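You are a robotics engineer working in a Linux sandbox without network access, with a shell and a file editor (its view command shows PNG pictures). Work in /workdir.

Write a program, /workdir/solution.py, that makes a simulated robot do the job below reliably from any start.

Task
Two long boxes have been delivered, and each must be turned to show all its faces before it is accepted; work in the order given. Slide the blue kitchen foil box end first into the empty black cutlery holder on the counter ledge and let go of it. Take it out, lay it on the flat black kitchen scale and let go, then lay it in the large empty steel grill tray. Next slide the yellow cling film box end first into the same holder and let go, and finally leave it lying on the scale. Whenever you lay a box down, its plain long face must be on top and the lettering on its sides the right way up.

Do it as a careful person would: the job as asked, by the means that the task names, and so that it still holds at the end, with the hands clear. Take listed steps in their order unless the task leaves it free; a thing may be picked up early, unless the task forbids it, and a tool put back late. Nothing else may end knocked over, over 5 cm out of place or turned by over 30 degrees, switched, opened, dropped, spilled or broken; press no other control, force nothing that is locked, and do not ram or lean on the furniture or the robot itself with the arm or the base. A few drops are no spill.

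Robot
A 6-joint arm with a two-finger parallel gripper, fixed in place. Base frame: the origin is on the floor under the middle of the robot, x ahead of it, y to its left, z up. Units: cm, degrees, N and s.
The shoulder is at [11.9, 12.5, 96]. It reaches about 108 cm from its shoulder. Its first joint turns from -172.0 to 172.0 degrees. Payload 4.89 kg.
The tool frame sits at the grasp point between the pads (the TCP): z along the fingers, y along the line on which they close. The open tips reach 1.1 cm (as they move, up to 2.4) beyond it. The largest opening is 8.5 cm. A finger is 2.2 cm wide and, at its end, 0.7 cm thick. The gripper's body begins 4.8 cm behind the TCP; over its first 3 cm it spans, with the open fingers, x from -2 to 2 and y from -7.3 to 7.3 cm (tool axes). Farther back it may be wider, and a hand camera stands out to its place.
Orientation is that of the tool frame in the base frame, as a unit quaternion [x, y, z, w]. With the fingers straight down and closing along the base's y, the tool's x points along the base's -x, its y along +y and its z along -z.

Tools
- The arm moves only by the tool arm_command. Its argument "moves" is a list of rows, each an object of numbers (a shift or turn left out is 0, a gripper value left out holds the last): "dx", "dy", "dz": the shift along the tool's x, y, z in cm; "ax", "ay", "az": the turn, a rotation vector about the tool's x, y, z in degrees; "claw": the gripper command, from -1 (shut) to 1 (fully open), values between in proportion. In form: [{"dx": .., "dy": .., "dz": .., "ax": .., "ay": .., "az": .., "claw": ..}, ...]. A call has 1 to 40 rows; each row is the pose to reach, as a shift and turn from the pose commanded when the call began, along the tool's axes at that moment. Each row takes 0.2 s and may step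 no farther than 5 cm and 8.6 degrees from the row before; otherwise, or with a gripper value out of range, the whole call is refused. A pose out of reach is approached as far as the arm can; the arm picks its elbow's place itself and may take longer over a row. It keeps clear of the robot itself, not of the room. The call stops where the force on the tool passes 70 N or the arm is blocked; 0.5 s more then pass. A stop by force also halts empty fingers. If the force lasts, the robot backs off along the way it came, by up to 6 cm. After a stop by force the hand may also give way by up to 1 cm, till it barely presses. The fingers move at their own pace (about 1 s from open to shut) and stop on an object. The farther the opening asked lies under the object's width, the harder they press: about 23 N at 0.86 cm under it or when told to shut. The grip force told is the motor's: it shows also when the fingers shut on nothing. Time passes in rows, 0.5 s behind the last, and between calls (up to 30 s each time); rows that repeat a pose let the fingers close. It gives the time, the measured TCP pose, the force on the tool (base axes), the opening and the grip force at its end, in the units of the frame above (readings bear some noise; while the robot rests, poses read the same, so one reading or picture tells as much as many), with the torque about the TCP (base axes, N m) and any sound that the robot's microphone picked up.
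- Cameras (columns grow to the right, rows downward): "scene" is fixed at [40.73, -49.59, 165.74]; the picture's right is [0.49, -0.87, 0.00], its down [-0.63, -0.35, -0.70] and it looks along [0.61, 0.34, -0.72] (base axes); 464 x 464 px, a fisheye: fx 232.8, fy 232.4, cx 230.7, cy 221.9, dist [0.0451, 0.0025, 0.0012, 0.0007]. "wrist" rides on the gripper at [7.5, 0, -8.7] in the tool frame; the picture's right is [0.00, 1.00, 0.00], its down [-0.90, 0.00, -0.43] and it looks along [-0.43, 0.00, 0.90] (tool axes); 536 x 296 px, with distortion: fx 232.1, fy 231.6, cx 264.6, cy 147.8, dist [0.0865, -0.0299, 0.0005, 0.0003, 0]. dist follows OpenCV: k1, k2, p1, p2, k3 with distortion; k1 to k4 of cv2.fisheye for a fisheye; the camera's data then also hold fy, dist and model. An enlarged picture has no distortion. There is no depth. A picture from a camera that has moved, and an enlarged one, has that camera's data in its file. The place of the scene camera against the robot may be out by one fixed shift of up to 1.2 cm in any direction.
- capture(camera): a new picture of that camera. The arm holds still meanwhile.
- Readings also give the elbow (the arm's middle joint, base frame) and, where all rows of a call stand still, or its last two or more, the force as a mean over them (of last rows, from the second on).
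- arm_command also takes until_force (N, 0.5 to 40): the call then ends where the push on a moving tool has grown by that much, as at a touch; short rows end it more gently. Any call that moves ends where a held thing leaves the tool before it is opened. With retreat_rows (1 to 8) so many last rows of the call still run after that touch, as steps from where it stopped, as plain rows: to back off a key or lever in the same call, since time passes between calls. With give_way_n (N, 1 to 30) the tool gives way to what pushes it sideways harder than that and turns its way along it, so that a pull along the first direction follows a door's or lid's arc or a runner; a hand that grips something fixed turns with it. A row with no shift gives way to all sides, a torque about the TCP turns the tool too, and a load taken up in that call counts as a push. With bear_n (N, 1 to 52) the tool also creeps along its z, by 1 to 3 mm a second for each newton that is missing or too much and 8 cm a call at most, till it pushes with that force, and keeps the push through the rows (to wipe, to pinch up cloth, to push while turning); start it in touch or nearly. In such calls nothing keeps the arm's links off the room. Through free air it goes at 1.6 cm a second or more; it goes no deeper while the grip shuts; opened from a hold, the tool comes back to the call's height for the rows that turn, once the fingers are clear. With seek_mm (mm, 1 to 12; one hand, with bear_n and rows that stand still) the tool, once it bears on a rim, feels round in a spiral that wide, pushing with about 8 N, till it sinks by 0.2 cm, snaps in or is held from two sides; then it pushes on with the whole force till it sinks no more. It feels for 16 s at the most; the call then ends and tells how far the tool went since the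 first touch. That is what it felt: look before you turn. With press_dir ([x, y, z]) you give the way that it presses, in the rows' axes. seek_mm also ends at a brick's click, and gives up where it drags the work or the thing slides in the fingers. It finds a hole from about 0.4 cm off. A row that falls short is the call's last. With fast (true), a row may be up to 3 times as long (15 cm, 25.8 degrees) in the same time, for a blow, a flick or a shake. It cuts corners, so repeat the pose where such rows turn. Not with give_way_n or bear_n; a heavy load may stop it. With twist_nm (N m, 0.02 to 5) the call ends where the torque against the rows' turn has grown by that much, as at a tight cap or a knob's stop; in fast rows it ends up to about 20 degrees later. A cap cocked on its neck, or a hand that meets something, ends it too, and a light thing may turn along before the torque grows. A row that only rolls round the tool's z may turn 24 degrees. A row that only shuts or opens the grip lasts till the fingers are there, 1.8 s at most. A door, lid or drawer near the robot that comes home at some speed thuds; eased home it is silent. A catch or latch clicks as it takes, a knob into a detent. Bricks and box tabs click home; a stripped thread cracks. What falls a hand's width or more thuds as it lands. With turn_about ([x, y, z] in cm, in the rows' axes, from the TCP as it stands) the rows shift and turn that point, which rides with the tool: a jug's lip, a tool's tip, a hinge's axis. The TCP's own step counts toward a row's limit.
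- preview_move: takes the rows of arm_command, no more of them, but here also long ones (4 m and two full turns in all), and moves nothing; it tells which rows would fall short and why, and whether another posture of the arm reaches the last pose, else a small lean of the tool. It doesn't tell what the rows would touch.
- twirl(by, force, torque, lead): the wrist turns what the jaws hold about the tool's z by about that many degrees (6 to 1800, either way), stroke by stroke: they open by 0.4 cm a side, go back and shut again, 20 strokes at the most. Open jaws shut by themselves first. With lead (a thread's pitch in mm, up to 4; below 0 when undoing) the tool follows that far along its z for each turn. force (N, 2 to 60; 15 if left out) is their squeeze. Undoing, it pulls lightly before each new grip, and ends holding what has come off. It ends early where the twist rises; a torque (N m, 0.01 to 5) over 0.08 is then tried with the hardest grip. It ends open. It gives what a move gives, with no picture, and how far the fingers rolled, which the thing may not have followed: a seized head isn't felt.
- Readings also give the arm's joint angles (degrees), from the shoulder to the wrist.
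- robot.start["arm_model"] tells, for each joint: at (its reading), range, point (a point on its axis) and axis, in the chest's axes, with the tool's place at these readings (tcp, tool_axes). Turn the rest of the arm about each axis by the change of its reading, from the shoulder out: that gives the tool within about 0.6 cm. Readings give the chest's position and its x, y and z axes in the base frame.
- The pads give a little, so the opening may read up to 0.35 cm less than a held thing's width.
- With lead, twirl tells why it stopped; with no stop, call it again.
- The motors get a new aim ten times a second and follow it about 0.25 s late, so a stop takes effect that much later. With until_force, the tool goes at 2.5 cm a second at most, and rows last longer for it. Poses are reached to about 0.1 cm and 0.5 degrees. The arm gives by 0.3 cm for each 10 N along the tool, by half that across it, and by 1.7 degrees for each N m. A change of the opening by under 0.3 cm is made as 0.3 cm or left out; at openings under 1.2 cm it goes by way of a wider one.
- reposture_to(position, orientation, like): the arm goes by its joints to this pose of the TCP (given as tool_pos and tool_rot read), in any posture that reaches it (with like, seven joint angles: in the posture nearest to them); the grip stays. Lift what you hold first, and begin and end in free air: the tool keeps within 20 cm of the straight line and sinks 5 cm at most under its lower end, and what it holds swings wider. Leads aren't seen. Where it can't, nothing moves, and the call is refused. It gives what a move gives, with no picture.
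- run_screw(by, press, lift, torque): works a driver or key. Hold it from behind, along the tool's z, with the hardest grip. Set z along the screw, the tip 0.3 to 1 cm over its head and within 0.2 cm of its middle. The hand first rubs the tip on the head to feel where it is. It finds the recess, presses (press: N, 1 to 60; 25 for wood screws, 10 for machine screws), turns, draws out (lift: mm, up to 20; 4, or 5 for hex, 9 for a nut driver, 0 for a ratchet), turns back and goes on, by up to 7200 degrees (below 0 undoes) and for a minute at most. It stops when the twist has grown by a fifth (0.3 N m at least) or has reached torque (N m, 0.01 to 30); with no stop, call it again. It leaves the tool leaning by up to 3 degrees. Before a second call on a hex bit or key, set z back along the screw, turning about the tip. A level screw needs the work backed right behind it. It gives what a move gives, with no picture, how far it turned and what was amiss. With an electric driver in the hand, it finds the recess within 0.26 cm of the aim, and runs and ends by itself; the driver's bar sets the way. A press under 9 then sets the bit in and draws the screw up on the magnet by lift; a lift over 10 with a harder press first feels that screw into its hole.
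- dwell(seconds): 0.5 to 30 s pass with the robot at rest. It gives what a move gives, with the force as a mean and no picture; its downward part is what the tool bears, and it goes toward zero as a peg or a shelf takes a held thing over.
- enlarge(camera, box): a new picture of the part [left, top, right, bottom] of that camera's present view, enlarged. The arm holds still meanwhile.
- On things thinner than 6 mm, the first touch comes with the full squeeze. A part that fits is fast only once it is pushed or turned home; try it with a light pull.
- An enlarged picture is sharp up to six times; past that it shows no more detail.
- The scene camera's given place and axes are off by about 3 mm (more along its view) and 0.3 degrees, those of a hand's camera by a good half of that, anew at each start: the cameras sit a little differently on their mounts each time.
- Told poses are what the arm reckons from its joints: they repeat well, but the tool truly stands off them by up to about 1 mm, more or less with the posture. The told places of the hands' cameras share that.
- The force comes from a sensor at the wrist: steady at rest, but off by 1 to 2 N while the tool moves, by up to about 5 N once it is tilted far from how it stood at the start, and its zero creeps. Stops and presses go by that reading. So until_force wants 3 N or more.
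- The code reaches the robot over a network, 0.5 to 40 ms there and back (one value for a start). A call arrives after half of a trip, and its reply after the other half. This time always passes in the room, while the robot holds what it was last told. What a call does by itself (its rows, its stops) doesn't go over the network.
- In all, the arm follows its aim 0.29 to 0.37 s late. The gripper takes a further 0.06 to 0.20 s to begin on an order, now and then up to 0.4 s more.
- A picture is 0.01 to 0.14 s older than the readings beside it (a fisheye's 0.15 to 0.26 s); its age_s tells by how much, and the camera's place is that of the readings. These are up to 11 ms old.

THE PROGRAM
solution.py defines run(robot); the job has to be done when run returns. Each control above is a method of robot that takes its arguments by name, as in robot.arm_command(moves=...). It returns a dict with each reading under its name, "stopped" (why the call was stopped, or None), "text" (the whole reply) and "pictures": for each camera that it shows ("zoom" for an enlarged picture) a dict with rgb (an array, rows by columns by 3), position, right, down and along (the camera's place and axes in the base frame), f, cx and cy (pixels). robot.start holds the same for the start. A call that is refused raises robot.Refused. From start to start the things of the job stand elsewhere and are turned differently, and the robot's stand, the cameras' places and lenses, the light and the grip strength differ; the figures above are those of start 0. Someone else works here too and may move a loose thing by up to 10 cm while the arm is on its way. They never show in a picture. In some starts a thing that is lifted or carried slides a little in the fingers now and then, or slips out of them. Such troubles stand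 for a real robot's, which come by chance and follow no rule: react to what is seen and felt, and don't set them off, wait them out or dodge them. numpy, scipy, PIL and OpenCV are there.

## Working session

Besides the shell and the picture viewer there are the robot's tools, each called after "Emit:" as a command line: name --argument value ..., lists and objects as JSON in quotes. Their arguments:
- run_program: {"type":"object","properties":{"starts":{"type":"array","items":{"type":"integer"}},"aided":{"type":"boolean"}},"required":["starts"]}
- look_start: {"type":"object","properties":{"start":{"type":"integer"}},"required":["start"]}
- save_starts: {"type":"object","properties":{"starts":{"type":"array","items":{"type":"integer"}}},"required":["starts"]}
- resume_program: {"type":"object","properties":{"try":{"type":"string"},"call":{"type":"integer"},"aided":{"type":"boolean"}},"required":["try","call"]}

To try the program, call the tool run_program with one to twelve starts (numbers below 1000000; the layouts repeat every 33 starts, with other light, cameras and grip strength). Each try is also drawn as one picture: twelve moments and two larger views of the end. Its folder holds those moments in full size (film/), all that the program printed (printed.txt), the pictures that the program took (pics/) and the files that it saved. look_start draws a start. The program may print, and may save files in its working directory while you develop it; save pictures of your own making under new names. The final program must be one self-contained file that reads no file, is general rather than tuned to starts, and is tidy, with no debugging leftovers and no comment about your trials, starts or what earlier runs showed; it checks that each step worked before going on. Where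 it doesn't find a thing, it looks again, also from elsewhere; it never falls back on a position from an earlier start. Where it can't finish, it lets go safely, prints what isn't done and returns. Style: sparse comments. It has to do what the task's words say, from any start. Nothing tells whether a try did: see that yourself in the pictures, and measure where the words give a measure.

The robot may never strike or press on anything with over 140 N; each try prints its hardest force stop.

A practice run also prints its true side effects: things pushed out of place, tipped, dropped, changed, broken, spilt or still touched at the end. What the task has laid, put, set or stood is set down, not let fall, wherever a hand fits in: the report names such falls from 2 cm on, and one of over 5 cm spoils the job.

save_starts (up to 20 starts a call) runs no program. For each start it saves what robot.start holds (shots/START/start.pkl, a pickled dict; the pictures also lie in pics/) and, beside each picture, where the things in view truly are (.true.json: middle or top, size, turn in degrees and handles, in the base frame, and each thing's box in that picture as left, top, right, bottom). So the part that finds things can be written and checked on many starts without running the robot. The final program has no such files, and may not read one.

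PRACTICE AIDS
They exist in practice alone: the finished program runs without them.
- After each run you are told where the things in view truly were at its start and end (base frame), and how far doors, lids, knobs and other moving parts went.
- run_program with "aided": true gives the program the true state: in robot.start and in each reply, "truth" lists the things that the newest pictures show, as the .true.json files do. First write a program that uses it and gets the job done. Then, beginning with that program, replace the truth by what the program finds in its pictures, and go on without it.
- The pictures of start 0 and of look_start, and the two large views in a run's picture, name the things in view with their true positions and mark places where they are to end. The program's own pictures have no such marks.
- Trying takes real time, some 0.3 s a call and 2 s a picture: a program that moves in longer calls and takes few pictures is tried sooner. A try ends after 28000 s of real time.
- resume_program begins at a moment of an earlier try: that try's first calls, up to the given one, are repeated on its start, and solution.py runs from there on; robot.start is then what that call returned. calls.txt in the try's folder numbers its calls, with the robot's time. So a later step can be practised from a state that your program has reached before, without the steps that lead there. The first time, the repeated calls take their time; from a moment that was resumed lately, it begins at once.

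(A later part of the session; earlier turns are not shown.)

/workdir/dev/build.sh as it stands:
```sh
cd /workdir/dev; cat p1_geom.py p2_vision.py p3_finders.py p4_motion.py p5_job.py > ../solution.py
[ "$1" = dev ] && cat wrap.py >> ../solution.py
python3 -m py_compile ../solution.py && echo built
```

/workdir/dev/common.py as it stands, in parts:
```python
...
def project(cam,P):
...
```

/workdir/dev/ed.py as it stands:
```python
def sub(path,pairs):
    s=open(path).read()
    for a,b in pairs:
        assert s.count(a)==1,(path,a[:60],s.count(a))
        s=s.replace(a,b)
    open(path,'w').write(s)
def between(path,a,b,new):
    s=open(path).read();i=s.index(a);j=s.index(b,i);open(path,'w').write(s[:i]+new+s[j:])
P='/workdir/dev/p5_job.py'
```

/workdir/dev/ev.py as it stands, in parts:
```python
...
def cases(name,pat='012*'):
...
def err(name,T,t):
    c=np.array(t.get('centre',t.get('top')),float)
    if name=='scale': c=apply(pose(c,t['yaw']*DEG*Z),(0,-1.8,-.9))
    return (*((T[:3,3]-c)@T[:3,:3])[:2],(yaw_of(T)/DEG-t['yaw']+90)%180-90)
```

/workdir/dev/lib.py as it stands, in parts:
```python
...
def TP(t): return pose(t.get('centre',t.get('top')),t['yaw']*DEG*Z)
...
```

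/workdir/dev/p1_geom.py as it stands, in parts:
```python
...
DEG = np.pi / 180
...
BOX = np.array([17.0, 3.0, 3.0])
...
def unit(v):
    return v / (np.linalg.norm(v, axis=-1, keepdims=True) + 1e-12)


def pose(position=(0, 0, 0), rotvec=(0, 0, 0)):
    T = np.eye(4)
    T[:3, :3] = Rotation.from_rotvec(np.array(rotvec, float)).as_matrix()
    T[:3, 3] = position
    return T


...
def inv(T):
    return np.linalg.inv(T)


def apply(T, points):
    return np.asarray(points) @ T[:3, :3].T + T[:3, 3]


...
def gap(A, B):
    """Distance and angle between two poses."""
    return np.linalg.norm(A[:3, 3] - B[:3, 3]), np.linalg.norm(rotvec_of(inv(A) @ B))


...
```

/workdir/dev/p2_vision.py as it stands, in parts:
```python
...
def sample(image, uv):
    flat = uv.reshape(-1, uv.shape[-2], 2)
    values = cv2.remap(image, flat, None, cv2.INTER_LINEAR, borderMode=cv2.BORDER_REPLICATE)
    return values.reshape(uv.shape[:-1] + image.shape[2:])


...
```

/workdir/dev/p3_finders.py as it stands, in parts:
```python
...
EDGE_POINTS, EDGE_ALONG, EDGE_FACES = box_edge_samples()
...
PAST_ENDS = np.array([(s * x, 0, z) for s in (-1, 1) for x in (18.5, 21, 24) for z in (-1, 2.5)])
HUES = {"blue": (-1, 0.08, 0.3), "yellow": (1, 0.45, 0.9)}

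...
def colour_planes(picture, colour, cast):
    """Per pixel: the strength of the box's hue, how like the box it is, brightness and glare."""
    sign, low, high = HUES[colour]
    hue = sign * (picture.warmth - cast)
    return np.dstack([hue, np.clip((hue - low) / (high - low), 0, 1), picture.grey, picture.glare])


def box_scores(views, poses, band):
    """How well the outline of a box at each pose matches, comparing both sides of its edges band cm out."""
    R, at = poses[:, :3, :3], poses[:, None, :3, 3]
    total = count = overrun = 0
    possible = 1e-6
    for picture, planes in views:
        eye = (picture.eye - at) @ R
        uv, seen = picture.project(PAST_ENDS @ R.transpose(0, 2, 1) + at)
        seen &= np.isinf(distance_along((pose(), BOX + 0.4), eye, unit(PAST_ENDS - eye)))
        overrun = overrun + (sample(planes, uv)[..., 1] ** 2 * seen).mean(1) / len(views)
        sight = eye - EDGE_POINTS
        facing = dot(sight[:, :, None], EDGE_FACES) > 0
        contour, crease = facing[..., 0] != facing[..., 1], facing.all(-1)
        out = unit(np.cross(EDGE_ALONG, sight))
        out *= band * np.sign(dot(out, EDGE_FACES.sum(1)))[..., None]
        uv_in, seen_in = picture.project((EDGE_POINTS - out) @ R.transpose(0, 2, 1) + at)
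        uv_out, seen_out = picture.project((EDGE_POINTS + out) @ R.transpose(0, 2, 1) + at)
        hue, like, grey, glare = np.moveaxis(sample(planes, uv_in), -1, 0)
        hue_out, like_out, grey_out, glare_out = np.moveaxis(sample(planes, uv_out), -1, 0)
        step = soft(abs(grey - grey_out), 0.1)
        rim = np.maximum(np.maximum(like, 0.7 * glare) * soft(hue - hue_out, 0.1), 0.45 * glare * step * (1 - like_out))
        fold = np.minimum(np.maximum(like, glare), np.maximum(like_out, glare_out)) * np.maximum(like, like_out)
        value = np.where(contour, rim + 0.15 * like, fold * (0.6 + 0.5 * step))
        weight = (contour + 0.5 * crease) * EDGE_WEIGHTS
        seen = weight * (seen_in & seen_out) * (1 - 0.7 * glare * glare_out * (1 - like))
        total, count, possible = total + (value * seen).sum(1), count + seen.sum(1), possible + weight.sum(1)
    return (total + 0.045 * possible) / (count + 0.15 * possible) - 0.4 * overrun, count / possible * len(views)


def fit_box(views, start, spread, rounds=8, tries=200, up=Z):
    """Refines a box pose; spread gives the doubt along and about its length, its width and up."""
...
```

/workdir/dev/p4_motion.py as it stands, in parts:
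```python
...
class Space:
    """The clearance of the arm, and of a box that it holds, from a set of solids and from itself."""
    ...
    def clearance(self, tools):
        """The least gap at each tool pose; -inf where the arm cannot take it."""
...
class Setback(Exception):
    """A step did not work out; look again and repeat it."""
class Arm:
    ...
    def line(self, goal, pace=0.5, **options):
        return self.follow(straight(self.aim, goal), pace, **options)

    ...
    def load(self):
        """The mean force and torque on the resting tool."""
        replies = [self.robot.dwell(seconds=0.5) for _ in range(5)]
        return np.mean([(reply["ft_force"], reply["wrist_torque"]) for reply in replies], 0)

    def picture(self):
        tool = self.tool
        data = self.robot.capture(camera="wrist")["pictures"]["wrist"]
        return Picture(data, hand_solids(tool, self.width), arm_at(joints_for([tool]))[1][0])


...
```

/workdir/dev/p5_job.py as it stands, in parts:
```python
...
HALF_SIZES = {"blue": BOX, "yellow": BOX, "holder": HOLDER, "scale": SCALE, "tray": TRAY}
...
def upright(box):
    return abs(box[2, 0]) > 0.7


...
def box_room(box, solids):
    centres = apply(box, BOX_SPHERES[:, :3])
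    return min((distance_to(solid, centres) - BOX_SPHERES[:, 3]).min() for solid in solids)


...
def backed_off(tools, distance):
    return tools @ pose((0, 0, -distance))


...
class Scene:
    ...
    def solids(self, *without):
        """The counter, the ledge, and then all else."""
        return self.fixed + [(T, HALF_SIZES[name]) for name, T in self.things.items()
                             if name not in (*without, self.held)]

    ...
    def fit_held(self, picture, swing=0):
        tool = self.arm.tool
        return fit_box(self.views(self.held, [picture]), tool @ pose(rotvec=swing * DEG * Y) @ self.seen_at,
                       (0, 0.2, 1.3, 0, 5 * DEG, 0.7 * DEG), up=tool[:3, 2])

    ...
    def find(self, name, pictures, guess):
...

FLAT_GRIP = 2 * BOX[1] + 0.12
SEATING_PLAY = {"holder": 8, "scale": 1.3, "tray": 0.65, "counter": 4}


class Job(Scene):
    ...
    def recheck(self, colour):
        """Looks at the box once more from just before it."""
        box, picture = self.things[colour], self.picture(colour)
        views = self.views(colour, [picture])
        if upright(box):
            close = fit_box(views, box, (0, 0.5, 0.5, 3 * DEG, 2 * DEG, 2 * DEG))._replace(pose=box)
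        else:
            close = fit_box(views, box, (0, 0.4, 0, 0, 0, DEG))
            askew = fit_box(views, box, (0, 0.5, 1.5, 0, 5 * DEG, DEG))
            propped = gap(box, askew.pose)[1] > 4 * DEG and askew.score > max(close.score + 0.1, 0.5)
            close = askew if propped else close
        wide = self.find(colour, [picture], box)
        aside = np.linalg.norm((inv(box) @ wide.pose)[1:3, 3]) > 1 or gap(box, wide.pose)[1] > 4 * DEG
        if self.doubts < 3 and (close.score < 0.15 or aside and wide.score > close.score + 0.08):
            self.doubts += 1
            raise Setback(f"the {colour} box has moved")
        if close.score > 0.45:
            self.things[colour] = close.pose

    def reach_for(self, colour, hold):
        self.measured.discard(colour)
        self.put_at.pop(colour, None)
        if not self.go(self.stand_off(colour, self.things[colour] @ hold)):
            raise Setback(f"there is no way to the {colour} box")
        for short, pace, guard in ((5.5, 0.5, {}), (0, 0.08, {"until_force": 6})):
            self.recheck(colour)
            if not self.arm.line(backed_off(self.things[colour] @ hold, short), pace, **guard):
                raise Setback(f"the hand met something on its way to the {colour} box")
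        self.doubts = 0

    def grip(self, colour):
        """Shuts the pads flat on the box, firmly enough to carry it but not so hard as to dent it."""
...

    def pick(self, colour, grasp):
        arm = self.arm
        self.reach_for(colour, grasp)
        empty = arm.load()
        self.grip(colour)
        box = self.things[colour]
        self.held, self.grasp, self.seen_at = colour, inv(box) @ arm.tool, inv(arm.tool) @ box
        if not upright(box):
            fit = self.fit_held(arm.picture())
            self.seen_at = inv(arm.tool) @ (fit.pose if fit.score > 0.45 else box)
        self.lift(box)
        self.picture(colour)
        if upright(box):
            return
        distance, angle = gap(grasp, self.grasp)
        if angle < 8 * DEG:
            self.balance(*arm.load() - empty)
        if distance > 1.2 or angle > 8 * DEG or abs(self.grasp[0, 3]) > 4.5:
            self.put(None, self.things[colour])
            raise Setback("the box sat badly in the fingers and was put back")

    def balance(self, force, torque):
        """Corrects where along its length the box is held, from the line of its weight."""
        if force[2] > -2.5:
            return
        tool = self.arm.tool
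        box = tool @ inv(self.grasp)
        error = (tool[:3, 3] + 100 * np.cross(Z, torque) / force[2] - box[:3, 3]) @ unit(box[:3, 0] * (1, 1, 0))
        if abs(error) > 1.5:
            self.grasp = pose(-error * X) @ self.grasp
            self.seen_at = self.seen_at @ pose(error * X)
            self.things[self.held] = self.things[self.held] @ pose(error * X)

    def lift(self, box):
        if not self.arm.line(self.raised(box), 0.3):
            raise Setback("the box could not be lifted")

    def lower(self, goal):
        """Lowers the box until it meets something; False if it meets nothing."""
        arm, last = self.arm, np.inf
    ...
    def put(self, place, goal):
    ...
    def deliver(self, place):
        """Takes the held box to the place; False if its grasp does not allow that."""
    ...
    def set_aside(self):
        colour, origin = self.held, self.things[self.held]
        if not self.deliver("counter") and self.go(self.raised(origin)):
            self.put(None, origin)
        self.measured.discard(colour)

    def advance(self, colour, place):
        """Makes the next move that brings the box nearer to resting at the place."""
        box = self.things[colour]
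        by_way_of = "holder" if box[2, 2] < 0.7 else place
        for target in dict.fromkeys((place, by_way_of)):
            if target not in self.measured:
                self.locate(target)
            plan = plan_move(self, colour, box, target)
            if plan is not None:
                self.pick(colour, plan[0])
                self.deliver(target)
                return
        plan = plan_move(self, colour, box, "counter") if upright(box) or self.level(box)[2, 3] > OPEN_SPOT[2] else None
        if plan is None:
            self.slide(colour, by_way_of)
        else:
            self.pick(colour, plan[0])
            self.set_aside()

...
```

```bash
cd /workdir/dev; cat lib.py; cat > dk.py <<'E'
from ev import *
for run in ('015_start56','015_start10','013_start10'):
  for s,es,ps,j,t in list(cases('yellow',run))[:4]:
    T=TP(t)
    if upright(T): continue
    p=ps[-1];pts=apply(T,[(x,0,3) for x in np.arange(-23,24,2.)]);uv,seen=p.project(pts[None])
    rgb=sample(p.rgb,uv)[0];pl=sample(colour_planes(p,'yellow',j.cast),uv)[0]
    print(run,es[-1]['n'],'median',np.median(p.rgb).round(),'p90',np.percentile(p.rgb,90).round())
    print('  R',rgb[:,0].round().astype(int).tolist());print('  B',rgb[:,2].round().astype(int).tolist());print('  like',(pl[:,1]*seen[0]*9).round().astype(int).tolist(),seen[0].sum())
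E
python3 dk.py; grep -n "find yellow" ../runs/015_start56/trace.txt | head -8;  grep -n "find yellow" ../runs/015_start10/trace.txt | head -12
```

```text
import time,pickle,sys,glob,os
for _f in ('p1_geom','p2_vision','p3_finders','p4_motion','p5_job'):
    if os.path.exists(f'/workdir/dev/{_f}.py'): exec(compile(open(f'/workdir/dev/{_f}.py').read(),_f,'exec'))
from common import load,S,Image
def TP(t): return pose(t.get('centre',t.get('top')),t['yaw']*DEG*Z)
def mkpic(e): return Picture(e['pic'],hand_solids(e['tool'],e['width']),arm_at(joints_for([e['tool']]))[1][0])
def rect(p,T,hx,hy,z,cell=.06):
    g=np.stack(np.broadcast_arrays(np.arange(-hx,hx,cell)[None,:],np.arange(hy,-hy,-cell)[:,None],0),-1);g=apply(T,g);g[...,2]=z
    return np.clip((sample(p.rgb,p.project(g)[0])/255)**.7*255,0,255).astype(np.uint8)
class FakeRobot:
    def __init__(s,d): s.start=d
def fake(s):
    d,T=load(s);j=Job(FakeRobot(d));j.room=pickle.load(open('/workdir/dev/rooms2.pkl','rb'))[s];j.fixed=furniture(j.room)+j.fixed
    j.things={'blue':TP(T['kitchen foil box']),'yellow':TP(T['cling film box']),'holder':TP(T['cutlery holder']),'scale':TP(T['kitchen scale pan'])@pose((0,-1.8,-.9),np.pi*Z),'tray':TP(T['grill tray'])}
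    return j
def gs(G): return '%2.0f %3.0f %2d'%(G[0,3],np.arcsin(-G[0,2])/DEG,np.sign(G[0,0]))
015_start56 129 median 48.0 p90 203.0
  R [39, 2, 1, 1, 3, 8, 53, 131, 173, 192, 195, 203, 209, 215, 225, 235, 235, 243, 244, 245, 191, 225, 244, 244]
  B [28, 1, 1, 1, 0, 1, 3, 19, 33, 42, 42, 38, 44, 47, 53, 58, 62, 77, 89, 106, 57, 199, 253, 254]
  like [0, 0, 0, 0, 0, 0, 9, 9, 9, 9, 9, 9, 9, 9, 9, 9, 9, 9, 8, 5, 9, 0, 0, 0] 20
015_start56 131 median 41.0 p90 241.0
  R [39, 40, 40, 2, 3, 1, 29, 96, 144, 157, 155, 171, 184, 195, 212, 222, 230, 242, 248, 254, 242, 236, 240, 255]
  B [35, 34, 34, 1, 1, 0, 1, 10, 26, 31, 30, 29, 35, 42, 48, 51, 58, 64, 74, 95, 92, 231, 227, 254]
  like [0, 0, 0, 0, 0, 0, 9, 9, 9, 9, 9, 9, 9, 9, 9, 9, 9, 9, 9, 8, 7, 0, 0, 0] 20
015_start56 133 median 33.0 p90 153.0
  R [4, 4, 0, 2, 4, 7, 53, 137, 204, 218, 221, 226, 222, 212, 207, 219, 235, 245, 245, 244, 234, 185, 184, 185]
  B [1, 1, 0, 0, 1, 0, 4, 19, 42, 47, 50, 41, 43, 45, 43, 46, 61, 94, 108, 112, 88, 44, 44, 44]
  like [0, 0, 0, 0, 0, 0, 9, 9, 9, 9, 9, 9, 9, 9, 9, 9, 9, 7, 5, 4, 7, 0, 0, 0] 21
015_start56 135 median 48.0 p90 216.0
  R [3, 2, 0, 10, 16, 19, 79, 165, 217, 233, 238, 239, 237, 232, 207, 167, 188, 255, 255, 254, 253, 255, 255, 255]
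  B [1, 1, 0, 2, 2, 1, 7, 25, 44, 51, 55, 43, 45, 50, 42, 35, 35, 80, 80, 82, 83, 85, 88, 97]
  like [0, 0, 0, 0, 3, 6, 9, 9, 9, 9, 9, 9, 9, 9, 9, 9, 9, 9, 9, 9, 0, 0, 0, 0] 20
015_start10 157 median 79.0 p90 255.0
  R [71, 91, 3, 6, 70, 160, 207, 222, 237, 254, 255, 254, 255, 255, 255, 255, 255, 255, 254, 255, 253, 255, 254, 255]
  B [52, 50, 0, 1, 11, 34, 54, 56, 65, 73, 83, 82, 101, 117, 121, 128, 140, 149, 165, 195, 220, 255, 254, 254]
  like [0, 0, 0, 0, 9, 9, 9, 9, 9, 9, 9, 9, 8, 5, 5, 4, 2, 1, 0, 0, 0, 0, 0, 0] 19
015_start10 159 median 75.0 p90 255.0
  R [61, 6, 4, 0, 62, 129, 170, 184, 199, 213, 232, 255, 255, 255, 255, 255, 255, 255, 254, 254, 253, 255, 255, 255]
  B [47, 2, 1, 0, 10, 29, 41, 43, 53, 59, 67, 73, 87, 99, 104, 110, 121, 131, 142, 165, 183, 255, 255, 255]
  like [0, 0, 0, 0, 9, 9, 9, 9, 9, 9, 9, 9, 9, 8, 8, 7, 5, 3, 2, 0, 0, 0, 0, 0] 21
015_start10 161 median 113.0 p90 255.0
  R [254, 254, 254, 254, 254, 254, 254, 254, 255, 255, 254, 255, 255, 255, 255, 254, 254, 255, 255, 254, 255, 255, 255, 255]
  B [69, 69, 69, 69, 69, 69, 68, 68, 80, 86, 91, 89, 114, 128, 129, 105, 109, 140, 168, 196, 255, 255, 255, 255]
  like [0, 0, 0, 0, 0, 0, 0, 0, 9, 9, 9, 9, 6, 4, 4, 7, 7, 2, 0, 0, 0, 0, 0, 0] 13
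015_start10 163 median 129.0 p90 255.0
  R [255, 255, 255, 255, 255, 255, 255, 255, 255, 255, 255, 255, 254, 255, 251, 211, 255, 255, 254, 254, 254, 254, 254, 254]
  B [91, 91, 91, 91, 91, 91, 91, 91, 91, 96, 101, 103, 136, 153, 102, 89, 143, 163, 166, 166, 166, 166, 166, 167]
  like [0, 0, 0, 0, 0, 0, 0, 0, 0, 9, 8, 8, 3, 1, 8, 7, 2, 0, 0, 0, 0, 0, 0, 0] 9
013_start10 105 median 75.0 p90 255.0
  R [68, 88, 2, 3, 66, 153, 195, 211, 227, 243, 255, 254, 255, 255, 254, 255, 255, 255, 255, 255, 254, 255, 255, 255]
  B [51, 54, 0, 1, 9, 33, 49, 52, 62, 68, 79, 78, 95, 111, 114, 122, 135, 142, 157, 187, 209, 255, 255, 255]
  like [0, 0, 0, 0, 9, 9, 9, 9, 9, 9, 9, 9, 9, 6, 6, 5, 3, 2, 0, 0, 0, 0, 0, 0] 19
013_start10 107 median 82.0 p90 255.0
  R [67, 6, 5, 4, 66, 135, 185, 198, 218, 230, 248, 254, 255, 254, 254, 255, 255, 255, 255, 254, 253, 255, 255, 255]
  B [52, 0, 1, 1, 11, 30, 47, 47, 59, 64, 72, 77, 93, 106, 111, 118, 129, 140, 153, 177, 191, 255, 255, 255]
  like [0, 0, 0, 0, 9, 9, 9, 9, 9, 9, 9, 9, 9, 7, 6, 5, 4, 2, 1, 0, 0, 0, 0, 0] 21
013_start10 109 median 107.0 p90 255.0
  R [246, 246, 246, 246, 246, 246, 246, 246, 254, 255, 254, 255, 255, 255, 255, 254, 255, 255, 255, 255, 255, 255, 255, 255]
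  B [65, 65, 65, 65, 65, 65, 65, 66, 72, 78, 84, 82, 105, 120, 121, 97, 101, 131, 156, 183, 255, 255, 255, 255]
  like [0, 0, 0, 0, 0, 0, 0, 0, 9, 9, 9, 9, 7, 5, 5, 9, 8, 3, 0, 0, 0, 0, 0, 0] 13
013_start10 111 median 109.0 p90 255.0
  R [254, 254, 254, 254, 253, 253, 254, 255, 255, 255, 255, 255, 254, 255, 255, 255, 254, 48, 43, 42, 37, 42, 44, 45]
  B [74, 74, 74, 74, 73, 73, 73, 75, 76, 77, 82, 72, 77, 110, 112, 113, 124, 49, 42, 36, 35, 41, 42, 43]
  like [0, 0, 0, 0, 0, 0, 0, 0, 0, 0, 9, 9, 9, 7, 6, 6, 4, 0, 0, 0, 0, 0, 0, 0] 7
2:   find yellow [2, 4, 6] s0.71 v2.35 err 0.05 0.06 0.00 yaw 1.0 tilt 0/0.0
86:   find yellow [129] s0.63 v0.74 err -5.50 -0.05 0.00 yaw 1.6 tilt 0/0.0
87:   find yellow [129, 131] s0.64 v1.58 err -5.49 -0.43 0.00 yaw -0.7 tilt 0/0.0
90:   find yellow [133] s0.77 v0.59 err -4.82 -0.44 0.00 yaw -0.3 tilt 0/0.0
92:   find yellow [135] s0.81 v0.81 err -3.42 -0.26 0.00 yaw 0.2 tilt 0/0.0
102:   find yellow [162] s0.59 v0.97 err -0.25 -0.61 0.00 yaw -1.1 tilt 0/0.0
103:   find yellow [162, 164] s0.58 v2.00 err -0.20 0.11 0.00 yaw 1.3 tilt 0/0.0
106:   find yellow [166] s0.79 v0.69 err -4.85 -0.41 0.00 yaw -0.4 tilt 0/0.0
2:   find yellow [2, 4, 6] s0.66 v2.03 err -0.24 -0.12 0.00 yaw 0.3 tilt 0/0.0
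101:   find yellow [157] s0.63 v0.82 err -0.81 -0.01 0.00 yaw 0.6 tilt 0/0.0
102:   find yellow [157, 159] s0.65 v1.65 err -0.71 0.00 0.00 yaw 0.3 tilt 0/0.0
105:   find yellow [161] s0.69 v0.44 err -8.13 -0.05 0.00 yaw 0.3 tilt 0/0.0
107:   find yellow [163] s0.69 v0.33 err 0.80 -0.07 0.00 yaw 0.3 tilt 0/0.0
121:   find yellow [192] s0.86 v0.58 err 0.24 -0.15 -1.62 yaw 2.6 tilt 90/-81.7
122:   find yellow [192, 194] s0.65 v1.14 err 0.00 -0.27 -0.77 yaw -1.0 tilt 90/-90.0
123:   find yellow [194, 196] s0.65 v1.13 err 0.00 -0.02 -0.26 yaw -1.0 tilt 90/-90.0
129:   find yellow [200] s0.50 v0.54 err 0.00 -0.13 -0.88 yaw -1.0 tilt 90/-90.0
131:   find yellow [202] s0.51 v0.27 err 0.00 -0.16 -0.17 yaw -1.0 tilt 90/-90.0
144:   find yellow [225] s0.58 v0.90 err 0.15 -0.01 0.00 yaw -0.4 tilt 0/0.0
145:   find yellow [225, 227] s0.58 v1.81 err 0.15 -0.25 0.00 yaw -0.0 tilt 0/0.0
```

```bash
cd /workdir/dev; nproc; cat > e5.py <<'E'
from ev import *
from multiprocessing import Pool
cv2.setNumThreads(1)
C=[(c,*x) for c in ('blue','yellow') for pat in sys.argv[1].split(',') for x in cases(c,pat) if len(x[1])==2 and abs(x[4].get('tilt',0))<2]
def f(i):
    c,s,es,ps,j,t=C[i];g=j.things.get(c)
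    if g is None or upright(g): return None
    r=j.find(c,ps,g);return (c,s,es[-1]['n'],r.score,*err(c,r.pose,t))
with Pool(4) as p: R=[r for r in p.map(f,range(len(C))) if r]
A=np.array([r[3:] for r in R]);print(len(R),'min score %.2f'%A[:,0].min(),'rms',np.sqrt((A[:,1:]**2).mean(0)).round(2))
for r in R:
    if abs(r[4])>.6 or abs(r[5])>.6 or abs(r[6])>1.6 or r[3]<.5: print(r[:3],np.round(r[3:],2))
E
time python3 e5.py '013*,015*'
python3 - <<'E'
from ed import *
sub('/workdir/dev/p3_finders.py',[("""        seen = weight * (seen_in & seen_out) * (1 - 0.7 * glare * glare_out * (1 - like))
""","""        # Glare and deep shade hide edges, and the rim of a shadow can pass for an end.
        shade = np.clip((BLACK - np.where(EDGE_ALONG[:, 0], np.maximum(grey, grey_out), grey_out)) / 0.3, 0, 1)
        seen = weight * (seen_in & seen_out) * (1 - 0.7 * glare * glare_out * (1 - like)) * (1 - 0.8 * shade)
"""),('HUES = {','BLACK = 3.25\nHUES = {')])
E
time python3 e5.py '013*,015*'
```

```text
2
194 min score 0.54 rms [0.91 0.16 0.49]
('blue', '28', 103) [ 0.67 -1.26  0.19 -0.58]
('blue', '28', 247) [ 0.68 -1.3   0.18 -0.63]
('blue', '28', 129) [ 0.66 -1.3   0.2  -0.73]
('blue', '28', 211) [ 0.66 -1.43  0.21 -0.94]
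('yellow', '10', 107) [ 0.65 -0.68 -0.01  0.19]
('yellow', '10', 120) [ 0.57 -3.12 -0.05 -0.46]
('yellow', '10', 132) [ 0.59 -2.76 -0.01 -0.29]
('yellow', '10', 227) [ 0.56 -0.78  0.18 -0.12]
('yellow', '28', 109) [ 0.67 -0.7  -0.25 -0.3 ]
('yellow', '10', 159) [ 0.65 -0.71  0.    0.31]
('yellow', '28', 135) [ 0.67  0.68  0.32 -0.58]
('yellow', '35', 204) [ 0.6   1.45  0.38 -1.13]
('yellow', '39', 131) [ 0.65 -0.64 -0.03  0.84]
('yellow', '56', 131) [ 0.64 -5.49 -0.43 -0.68]
('yellow', '56', 174) [ 0.61 -5.87  0.01  0.54]
('yellow', '56', 218) [ 0.63 -5.38  0.09  0.3 ]
('yellow', '56', 261) [ 0.62 -5.87  0.01  0.03]
194 min score 0.54 rms [0.31 0.17 0.51]
('blue', '28', 103) [ 0.67 -1.26  0.19 -0.58]
('blue', '28', 247) [ 0.68 -1.3   0.18 -0.63]
('blue', '28', 129) [ 0.66 -1.3   0.2  -0.73]
('blue', '28', 211) [ 0.66 -1.43  0.21 -0.94]
('yellow', '10', 107) [ 0.63 -1.28 -0.    0.27]
('yellow', '28', 109) [ 0.65 -1.06 -0.27 -0.3 ]
('yellow', '10', 159) [ 0.64 -1.35 -0.02  0.37]
('yellow', '35', 204) [ 0.6   1.45  0.38 -1.13]
real	1m30.547s
user	2m33.181s
sys	0m2.377s

real	1m37.074s
user	2m45.254s
sys	0m1.994s
```

```bash
cd /workdir/dev; python3 - <<'E'
from ed import *
sub(P,[
("""            askew = fit_box(views, box, (0, 0.5, 1.5, 0, 5 * DEG, DEG))
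            propped = gap(box, askew.pose)[1] > 4 * DEG and askew.score > max(close.score + 0.1, 0.5)
            close = askew if propped else close
""","""            if box_room(box, [(T, HALF_SIZES[name]) for name, T in self.things.items() if name != colour]) < 0.5:
                askew = fit_box(views, box, (0, 0.5, 1.5, 0, 5 * DEG, DEG))
                propped = gap(box, askew.pose)[1] > 4 * DEG and askew.score > max(close.score + 0.1, 0.5)
                close = askew if propped else close
"""),
("""        for short, pace, guard in ((5.5, 0.5, {}), (0, 0.08, {"until_force": 6})):
            self.recheck(colour)
            if not self.arm.line(backed_off(self.things[colour] @ hold, short), pace, **guard):
                raise Setback(f"the hand met something on its way to the {colour} box")
""","""        for short, pace, force in ((5.5, 0.12, 10), (0, 0.08, 6)):
            self.recheck(colour)
            goal = backed_off(self.things[colour] @ hold, short)
            if Space(self.solids(colour, "tray")).clearance([goal])[0] < -0.3:
                raise Setback(f"there is no room for the hand at the {colour} box")
            if not self.arm.line(goal, pace, until_force=force):
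                raise Setback(f"the hand met something on its way to the {colour} box")
"""),
])
between(P,"    def pick(self, colour, grasp):","    def lift(self, box):",'''    def pick(self, colour, grasp):
        """Takes the box up; False if it sat badly in the fingers and was put back."""
        arm = self.arm
        self.reach_for(colour, grasp)
        empty = arm.load()
        self.grip(colour)
        box = self.things[colour]
        self.held, self.grasp, self.seen_at = colour, inv(box) @ arm.tool, inv(arm.tool) @ box
        if not upright(box):
            fit = self.fit_held(arm.picture())
            self.seen_at = inv(arm.tool) @ (fit.pose if fit.score > 0.45 else box)
        self.lift(box)
        self.picture(colour)
        if upright(box):
            return True
        distance, angle = gap(grasp, self.grasp)
        if angle < 8 * DEG:
            self.balance(*arm.load() - empty)
        steady, central = distance < 1.2 and angle < 8 * DEG, abs(self.grasp[0, 3]) < 4.5
        if not (steady and central):
            self.put(None, self.things[colour])
        if steady and not central:
            self.measured.add(colour)
        return steady and central

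    def balance(self, force, torque):
        """Corrects where along its length the box is held, from the line of its weight."""
        if force[2] > -2.5:
            return
        tool = self.arm.tool
        box, stem = tool @ inv(self.grasp), FORCE_SENSOR * tool[:3, 2]
        weight_at = tool[:3, 3] - stem + np.cross(Z, 100 * torque + np.cross(stem, force)) / force[2]
        error = (weight_at - box[:3, 3]) @ unit(box[:3, 0] * (1, 1, 0))
        if abs(error) > 2.5:
            self.grasp = pose(-error * X) @ self.grasp
            self.seen_at = self.seen_at @ pose(error * X)
            self.things[self.held] = self.things[self.held] @ pose(error * X)

''')
sub(P,[("""                self.pick(colour, plan[0])
                self.deliver(target)
                return
""","""                if self.pick(colour, plan[0]):
                    self.deliver(target)
                return
"""),("""        else:
            self.pick(colour, plan[0])
            self.set_aside()
""","""        elif self.pick(colour, plan[0]):
            self.set_aside()
"""),("FLAT_GRIP = 2 * BOX[1] + 0.12\n","FLAT_GRIP = 2 * BOX[1] + 0.12\nFORCE_SENSOR = 13.0\n")])
E
grep -v "find\|recheck\|faces\|located" ../runs/015_start49/trace.txt | cut -c1-150 | sed -n 18,62p; sed -n 86,112p ../runs/015_start56/trace.txt | cut -c1-150
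```

```text
     [79] [55.86, -26.39, 95.87] [1.0, 0.0, -2.9] 5.87 21.4 stopped in row 16: the force on the tool changed by as much as was ask []
  lower True 0.29
  in hand [80] off 1.0 depth 2.22 pitch 5.1 side -1 err -0.00 0.03 0.28 yaw 0.5 tilt 0/0.2
 put scale yaw 0
DONE blue scale [89]
  grip 5.00 5.87 21.3
  in hand [108] off -3.1 depth 1.79 pitch -24.5 side -1 err -0.08 -0.08 -0.03 yaw 0.7 tilt 0/0.1
  balance [-0.34  0.5  -5.4 ] com [ 1.65 -1.63] err -0.08 -0.08 -0.03 yaw 0.7 tilt 0/0.1
 picked blue off -3.0 depth 1.85 pitch -25.0 side -1 t=796
  in hand [115] off -1.4 depth 1.79 pitch -24.5 side -1 err -1.74 -0.04 -0.06 yaw 0.9 tilt 19/7.5
  in hand [117] off -1.4 depth 1.79 pitch -24.5 side -1 err -1.73 -0.06 -0.08 yaw 0.3 tilt 19/7.5
  in hand [119] off -1.4 depth 1.79 pitch -24.5 side -1 err -1.68 -0.15 -0.00 yaw 0.3 tilt 0/-0.3
     [122] [69.34, -66.99, 95.53] [-2.8, 1.6, -1.8] 5.87 21.6 stopped in row 12: the force on the tool changed by as much as was ask []
     [123] [69.35, -67.01, 95.53] [-2.9, 1.0, -1.2] 5.87 20.8 stopped in row 5: the force on the tool changed by as much as was aske []
  lower True 0.92
  in hand [124] off -1.4 depth 1.67 pitch -22.0 side -1 err -1.67 -0.11 -0.14 yaw -0.1 tilt 4/3.0
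  !! put the box did not seat at the tray
  in hand [127] off -2.1 depth 1.67 pitch -22.0 side -1 err -0.99 -0.11 -0.17 yaw 0.0 tilt 22/-1.6
  in hand [129] off -2.1 depth 1.67 pitch -22.0 side -1 err -1.07 -0.09 -0.12 yaw -0.1 tilt 22/-1.8
  in hand [131] off -2.1 depth 1.67 pitch -22.0 side -1 err -1.03 -0.09 -0.15 yaw 0.8 tilt 1/0.1
     [134] [69.14, -66.66, 95.56] [-2.2, 0.5, -2.7] 5.87 20.9 stopped in row 13: the force on the tool changed by as much as was ask []
     [135] [69.1, -66.66, 95.56] [-2.2, 0.3, -2.0] 5.87 22.1 stopped in row 5: the force on the tool changed by as much as was aske []
  lower True 0.83
  in hand [136] off -2.1 depth 1.67 pitch -22.0 side -1 err -0.95 -0.11 -0.26 yaw -0.3 tilt 4/0.2
  !! put the box did not seat at the tray
  in hand [139] off -2.0 depth 1.63 pitch -19.8 side -1 err -1.01 -0.08 -0.17 yaw -0.0 tilt 3/1.9
     [142] [52.99, -65.32, 94.67] [-2.5, 1.2, -2.6] 5.87 21.7 stopped in row 15: the force on the tool changed by as much as was ask []
  lower True 0.30
  in hand [143] off -2.0 depth 1.63 pitch -19.8 side -1 err -0.98 -0.05 0.30 yaw -0.1 tilt 0/-0.0
 put counter yaw -60
  grip 5.00 5.87 21.2
  in hand [169] off -3.1 depth 1.78 pitch -25.0 side -1 err -0.04 0.02 0.03 yaw 0.1 tilt 0/-0.2
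  balance [ 0.24  0.58 -5.42] com [ 1.87 -0.79] err -0.04 0.02 0.03 yaw 0.1 tilt 0/-0.2
 picked blue off -3.0 depth 1.85 pitch -25.0 side -1 t=1222
  in hand [176] off -1.2 depth 1.78 pitch -25.0 side -1 err -1.89 0.02 -0.00 yaw -0.4 tilt 22/-4.2
  in hand [178] off -1.2 depth 1.78 pitch -25.0 side -1 err -1.84 -0.03 -0.07 yaw -0.2 tilt 22/19.0
  in hand [180] off -1.2 depth 1.78 pitch -25.0 side -1 err -1.85 0.02 -0.03 yaw -0.5 tilt 0/-0.1
     [183] [69.53, -67.34, 95.54] [-2.8, 0.9, -3.2] 5.87 21.1 stopped in row 12: the force on the tool changed by as much as was ask []
     [184] [69.55, -67.31, 95.54] [-3.3, 1.2, -2.7] 5.87 21.4 stopped in row 4: the force on the tool changed by as much as was aske []
  lower True 0.92
  in hand [185] off -1.1 depth 1.76 pitch -21.5 side -1 err -1.88 -0.02 -0.00 yaw 0.0 tilt 4/3.7
  !! put the box did not seat at the tray
  in hand [188] off -1.8 depth 1.76 pitch -21.5 side -1 err -1.18 -0.04 -0.03 yaw 0.2 tilt 22/-1.1
  in hand [190] off -1.8 depth 1.76 pitch -21.5 side -1 err -1.22 -0.01 0.09 yaw 0.4 tilt 25/22.4
  in hand [192] off -1.8 depth 1.76 pitch -21.5 side -1 err -1.20 -0.04 0.04 yaw -0.3 tilt 0/0.1
   find yellow [129] s0.63 v0.74 err -5.50 -0.05 0.00 yaw 1.6 tilt 0/0.0
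   find yellow [129, 131] s0.64 v1.58 err -5.49 -0.43 0.00 yaw -0.7 tilt 0/0.0
  faces [0. 0. 0. 0.] up 1.0
  located yellow err -5.49 -0.43 0.00 yaw -0.7 tilt 0/0.0
   find yellow [133] s0.77 v0.59 err -4.82 -0.44 0.00 yaw -0.3 tilt 0/0.0
  recheck err -5.49 -0.46 0.00 yaw -0.4 tilt 0/0.0
   find yellow [135] s0.81 v0.81 err -3.42 -0.26 0.00 yaw 0.2 tilt 0/0.0
  recheck err -5.49 -0.42 0.00 yaw -0.4 tilt 0/0.0
  grip 5.30 5.88 23.3
  in hand [146] off -1.1 depth 1.80 pitch -30.1 side -1 err -5.58 -0.02 -0.08 yaw -0.8 tilt 4/-4.9
  balance [ 0.    0.04 -5.06] com [-4.95  0.11] err -5.58 -0.02 -0.08 yaw -0.8 tilt 4/-4.9
     [154] [67.04, 8.9, 94.39] [1.5, -1.3, -2.5] 5.88 23.4 stopped in row 16: the force on the tool changed by as much as was ask []
  lower True 0.19
  in hand [155] off -6.2 depth 1.80 pitch -30.1 side -1 err -0.47 -0.07 0.28 yaw -0.6 tilt 0/0.7
 put None yaw 16
  !! pick the box sat badly in the fingers and was put back
   find yellow [162] s0.59 v0.97 err -0.25 -0.61 0.00 yaw -1.1 tilt 0/0.0
   find yellow [162, 164] s0.58 v2.00 err -0.20 0.11 0.00 yaw 1.3 tilt 0/0.0
  faces [ 1. -1. -1. -1.] up 1.0
  located yellow err -0.20 0.11 0.00 yaw 1.3 tilt 0/0.0
   find yellow [166] s0.79 v0.69 err -4.85 -0.41 0.00 yaw -0.4 tilt 0/0.0
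  recheck err -0.17 -0.21 -0.22 yaw 0.7 tilt 0/-7.1
     [167] [68.13, 9.01, 101.29] [1.3, -0.2, 0.3] 8.53 0.1 stopped in row 6: the force on the tool passed its limit at 70 N (the  []
  !! pick the hand met something on its way to the yellow box
   find yellow [172] s0.67 v0.78 err -6.09 -0.33 0.00 yaw -1.8 tilt 0/0.0
   find yellow [172, 174] s0.61 v1.61 err -5.87 0.01 0.00 yaw 0.5 tilt 0/0.0
  faces [0. 0. 0. 0.] up 1.0
```

```bash
cd /workdir; bash dev/build.sh dev; python3 -c "import solution"; python3 -m pyflakes solution.py 2>/dev/null | head
```

```text
built
```

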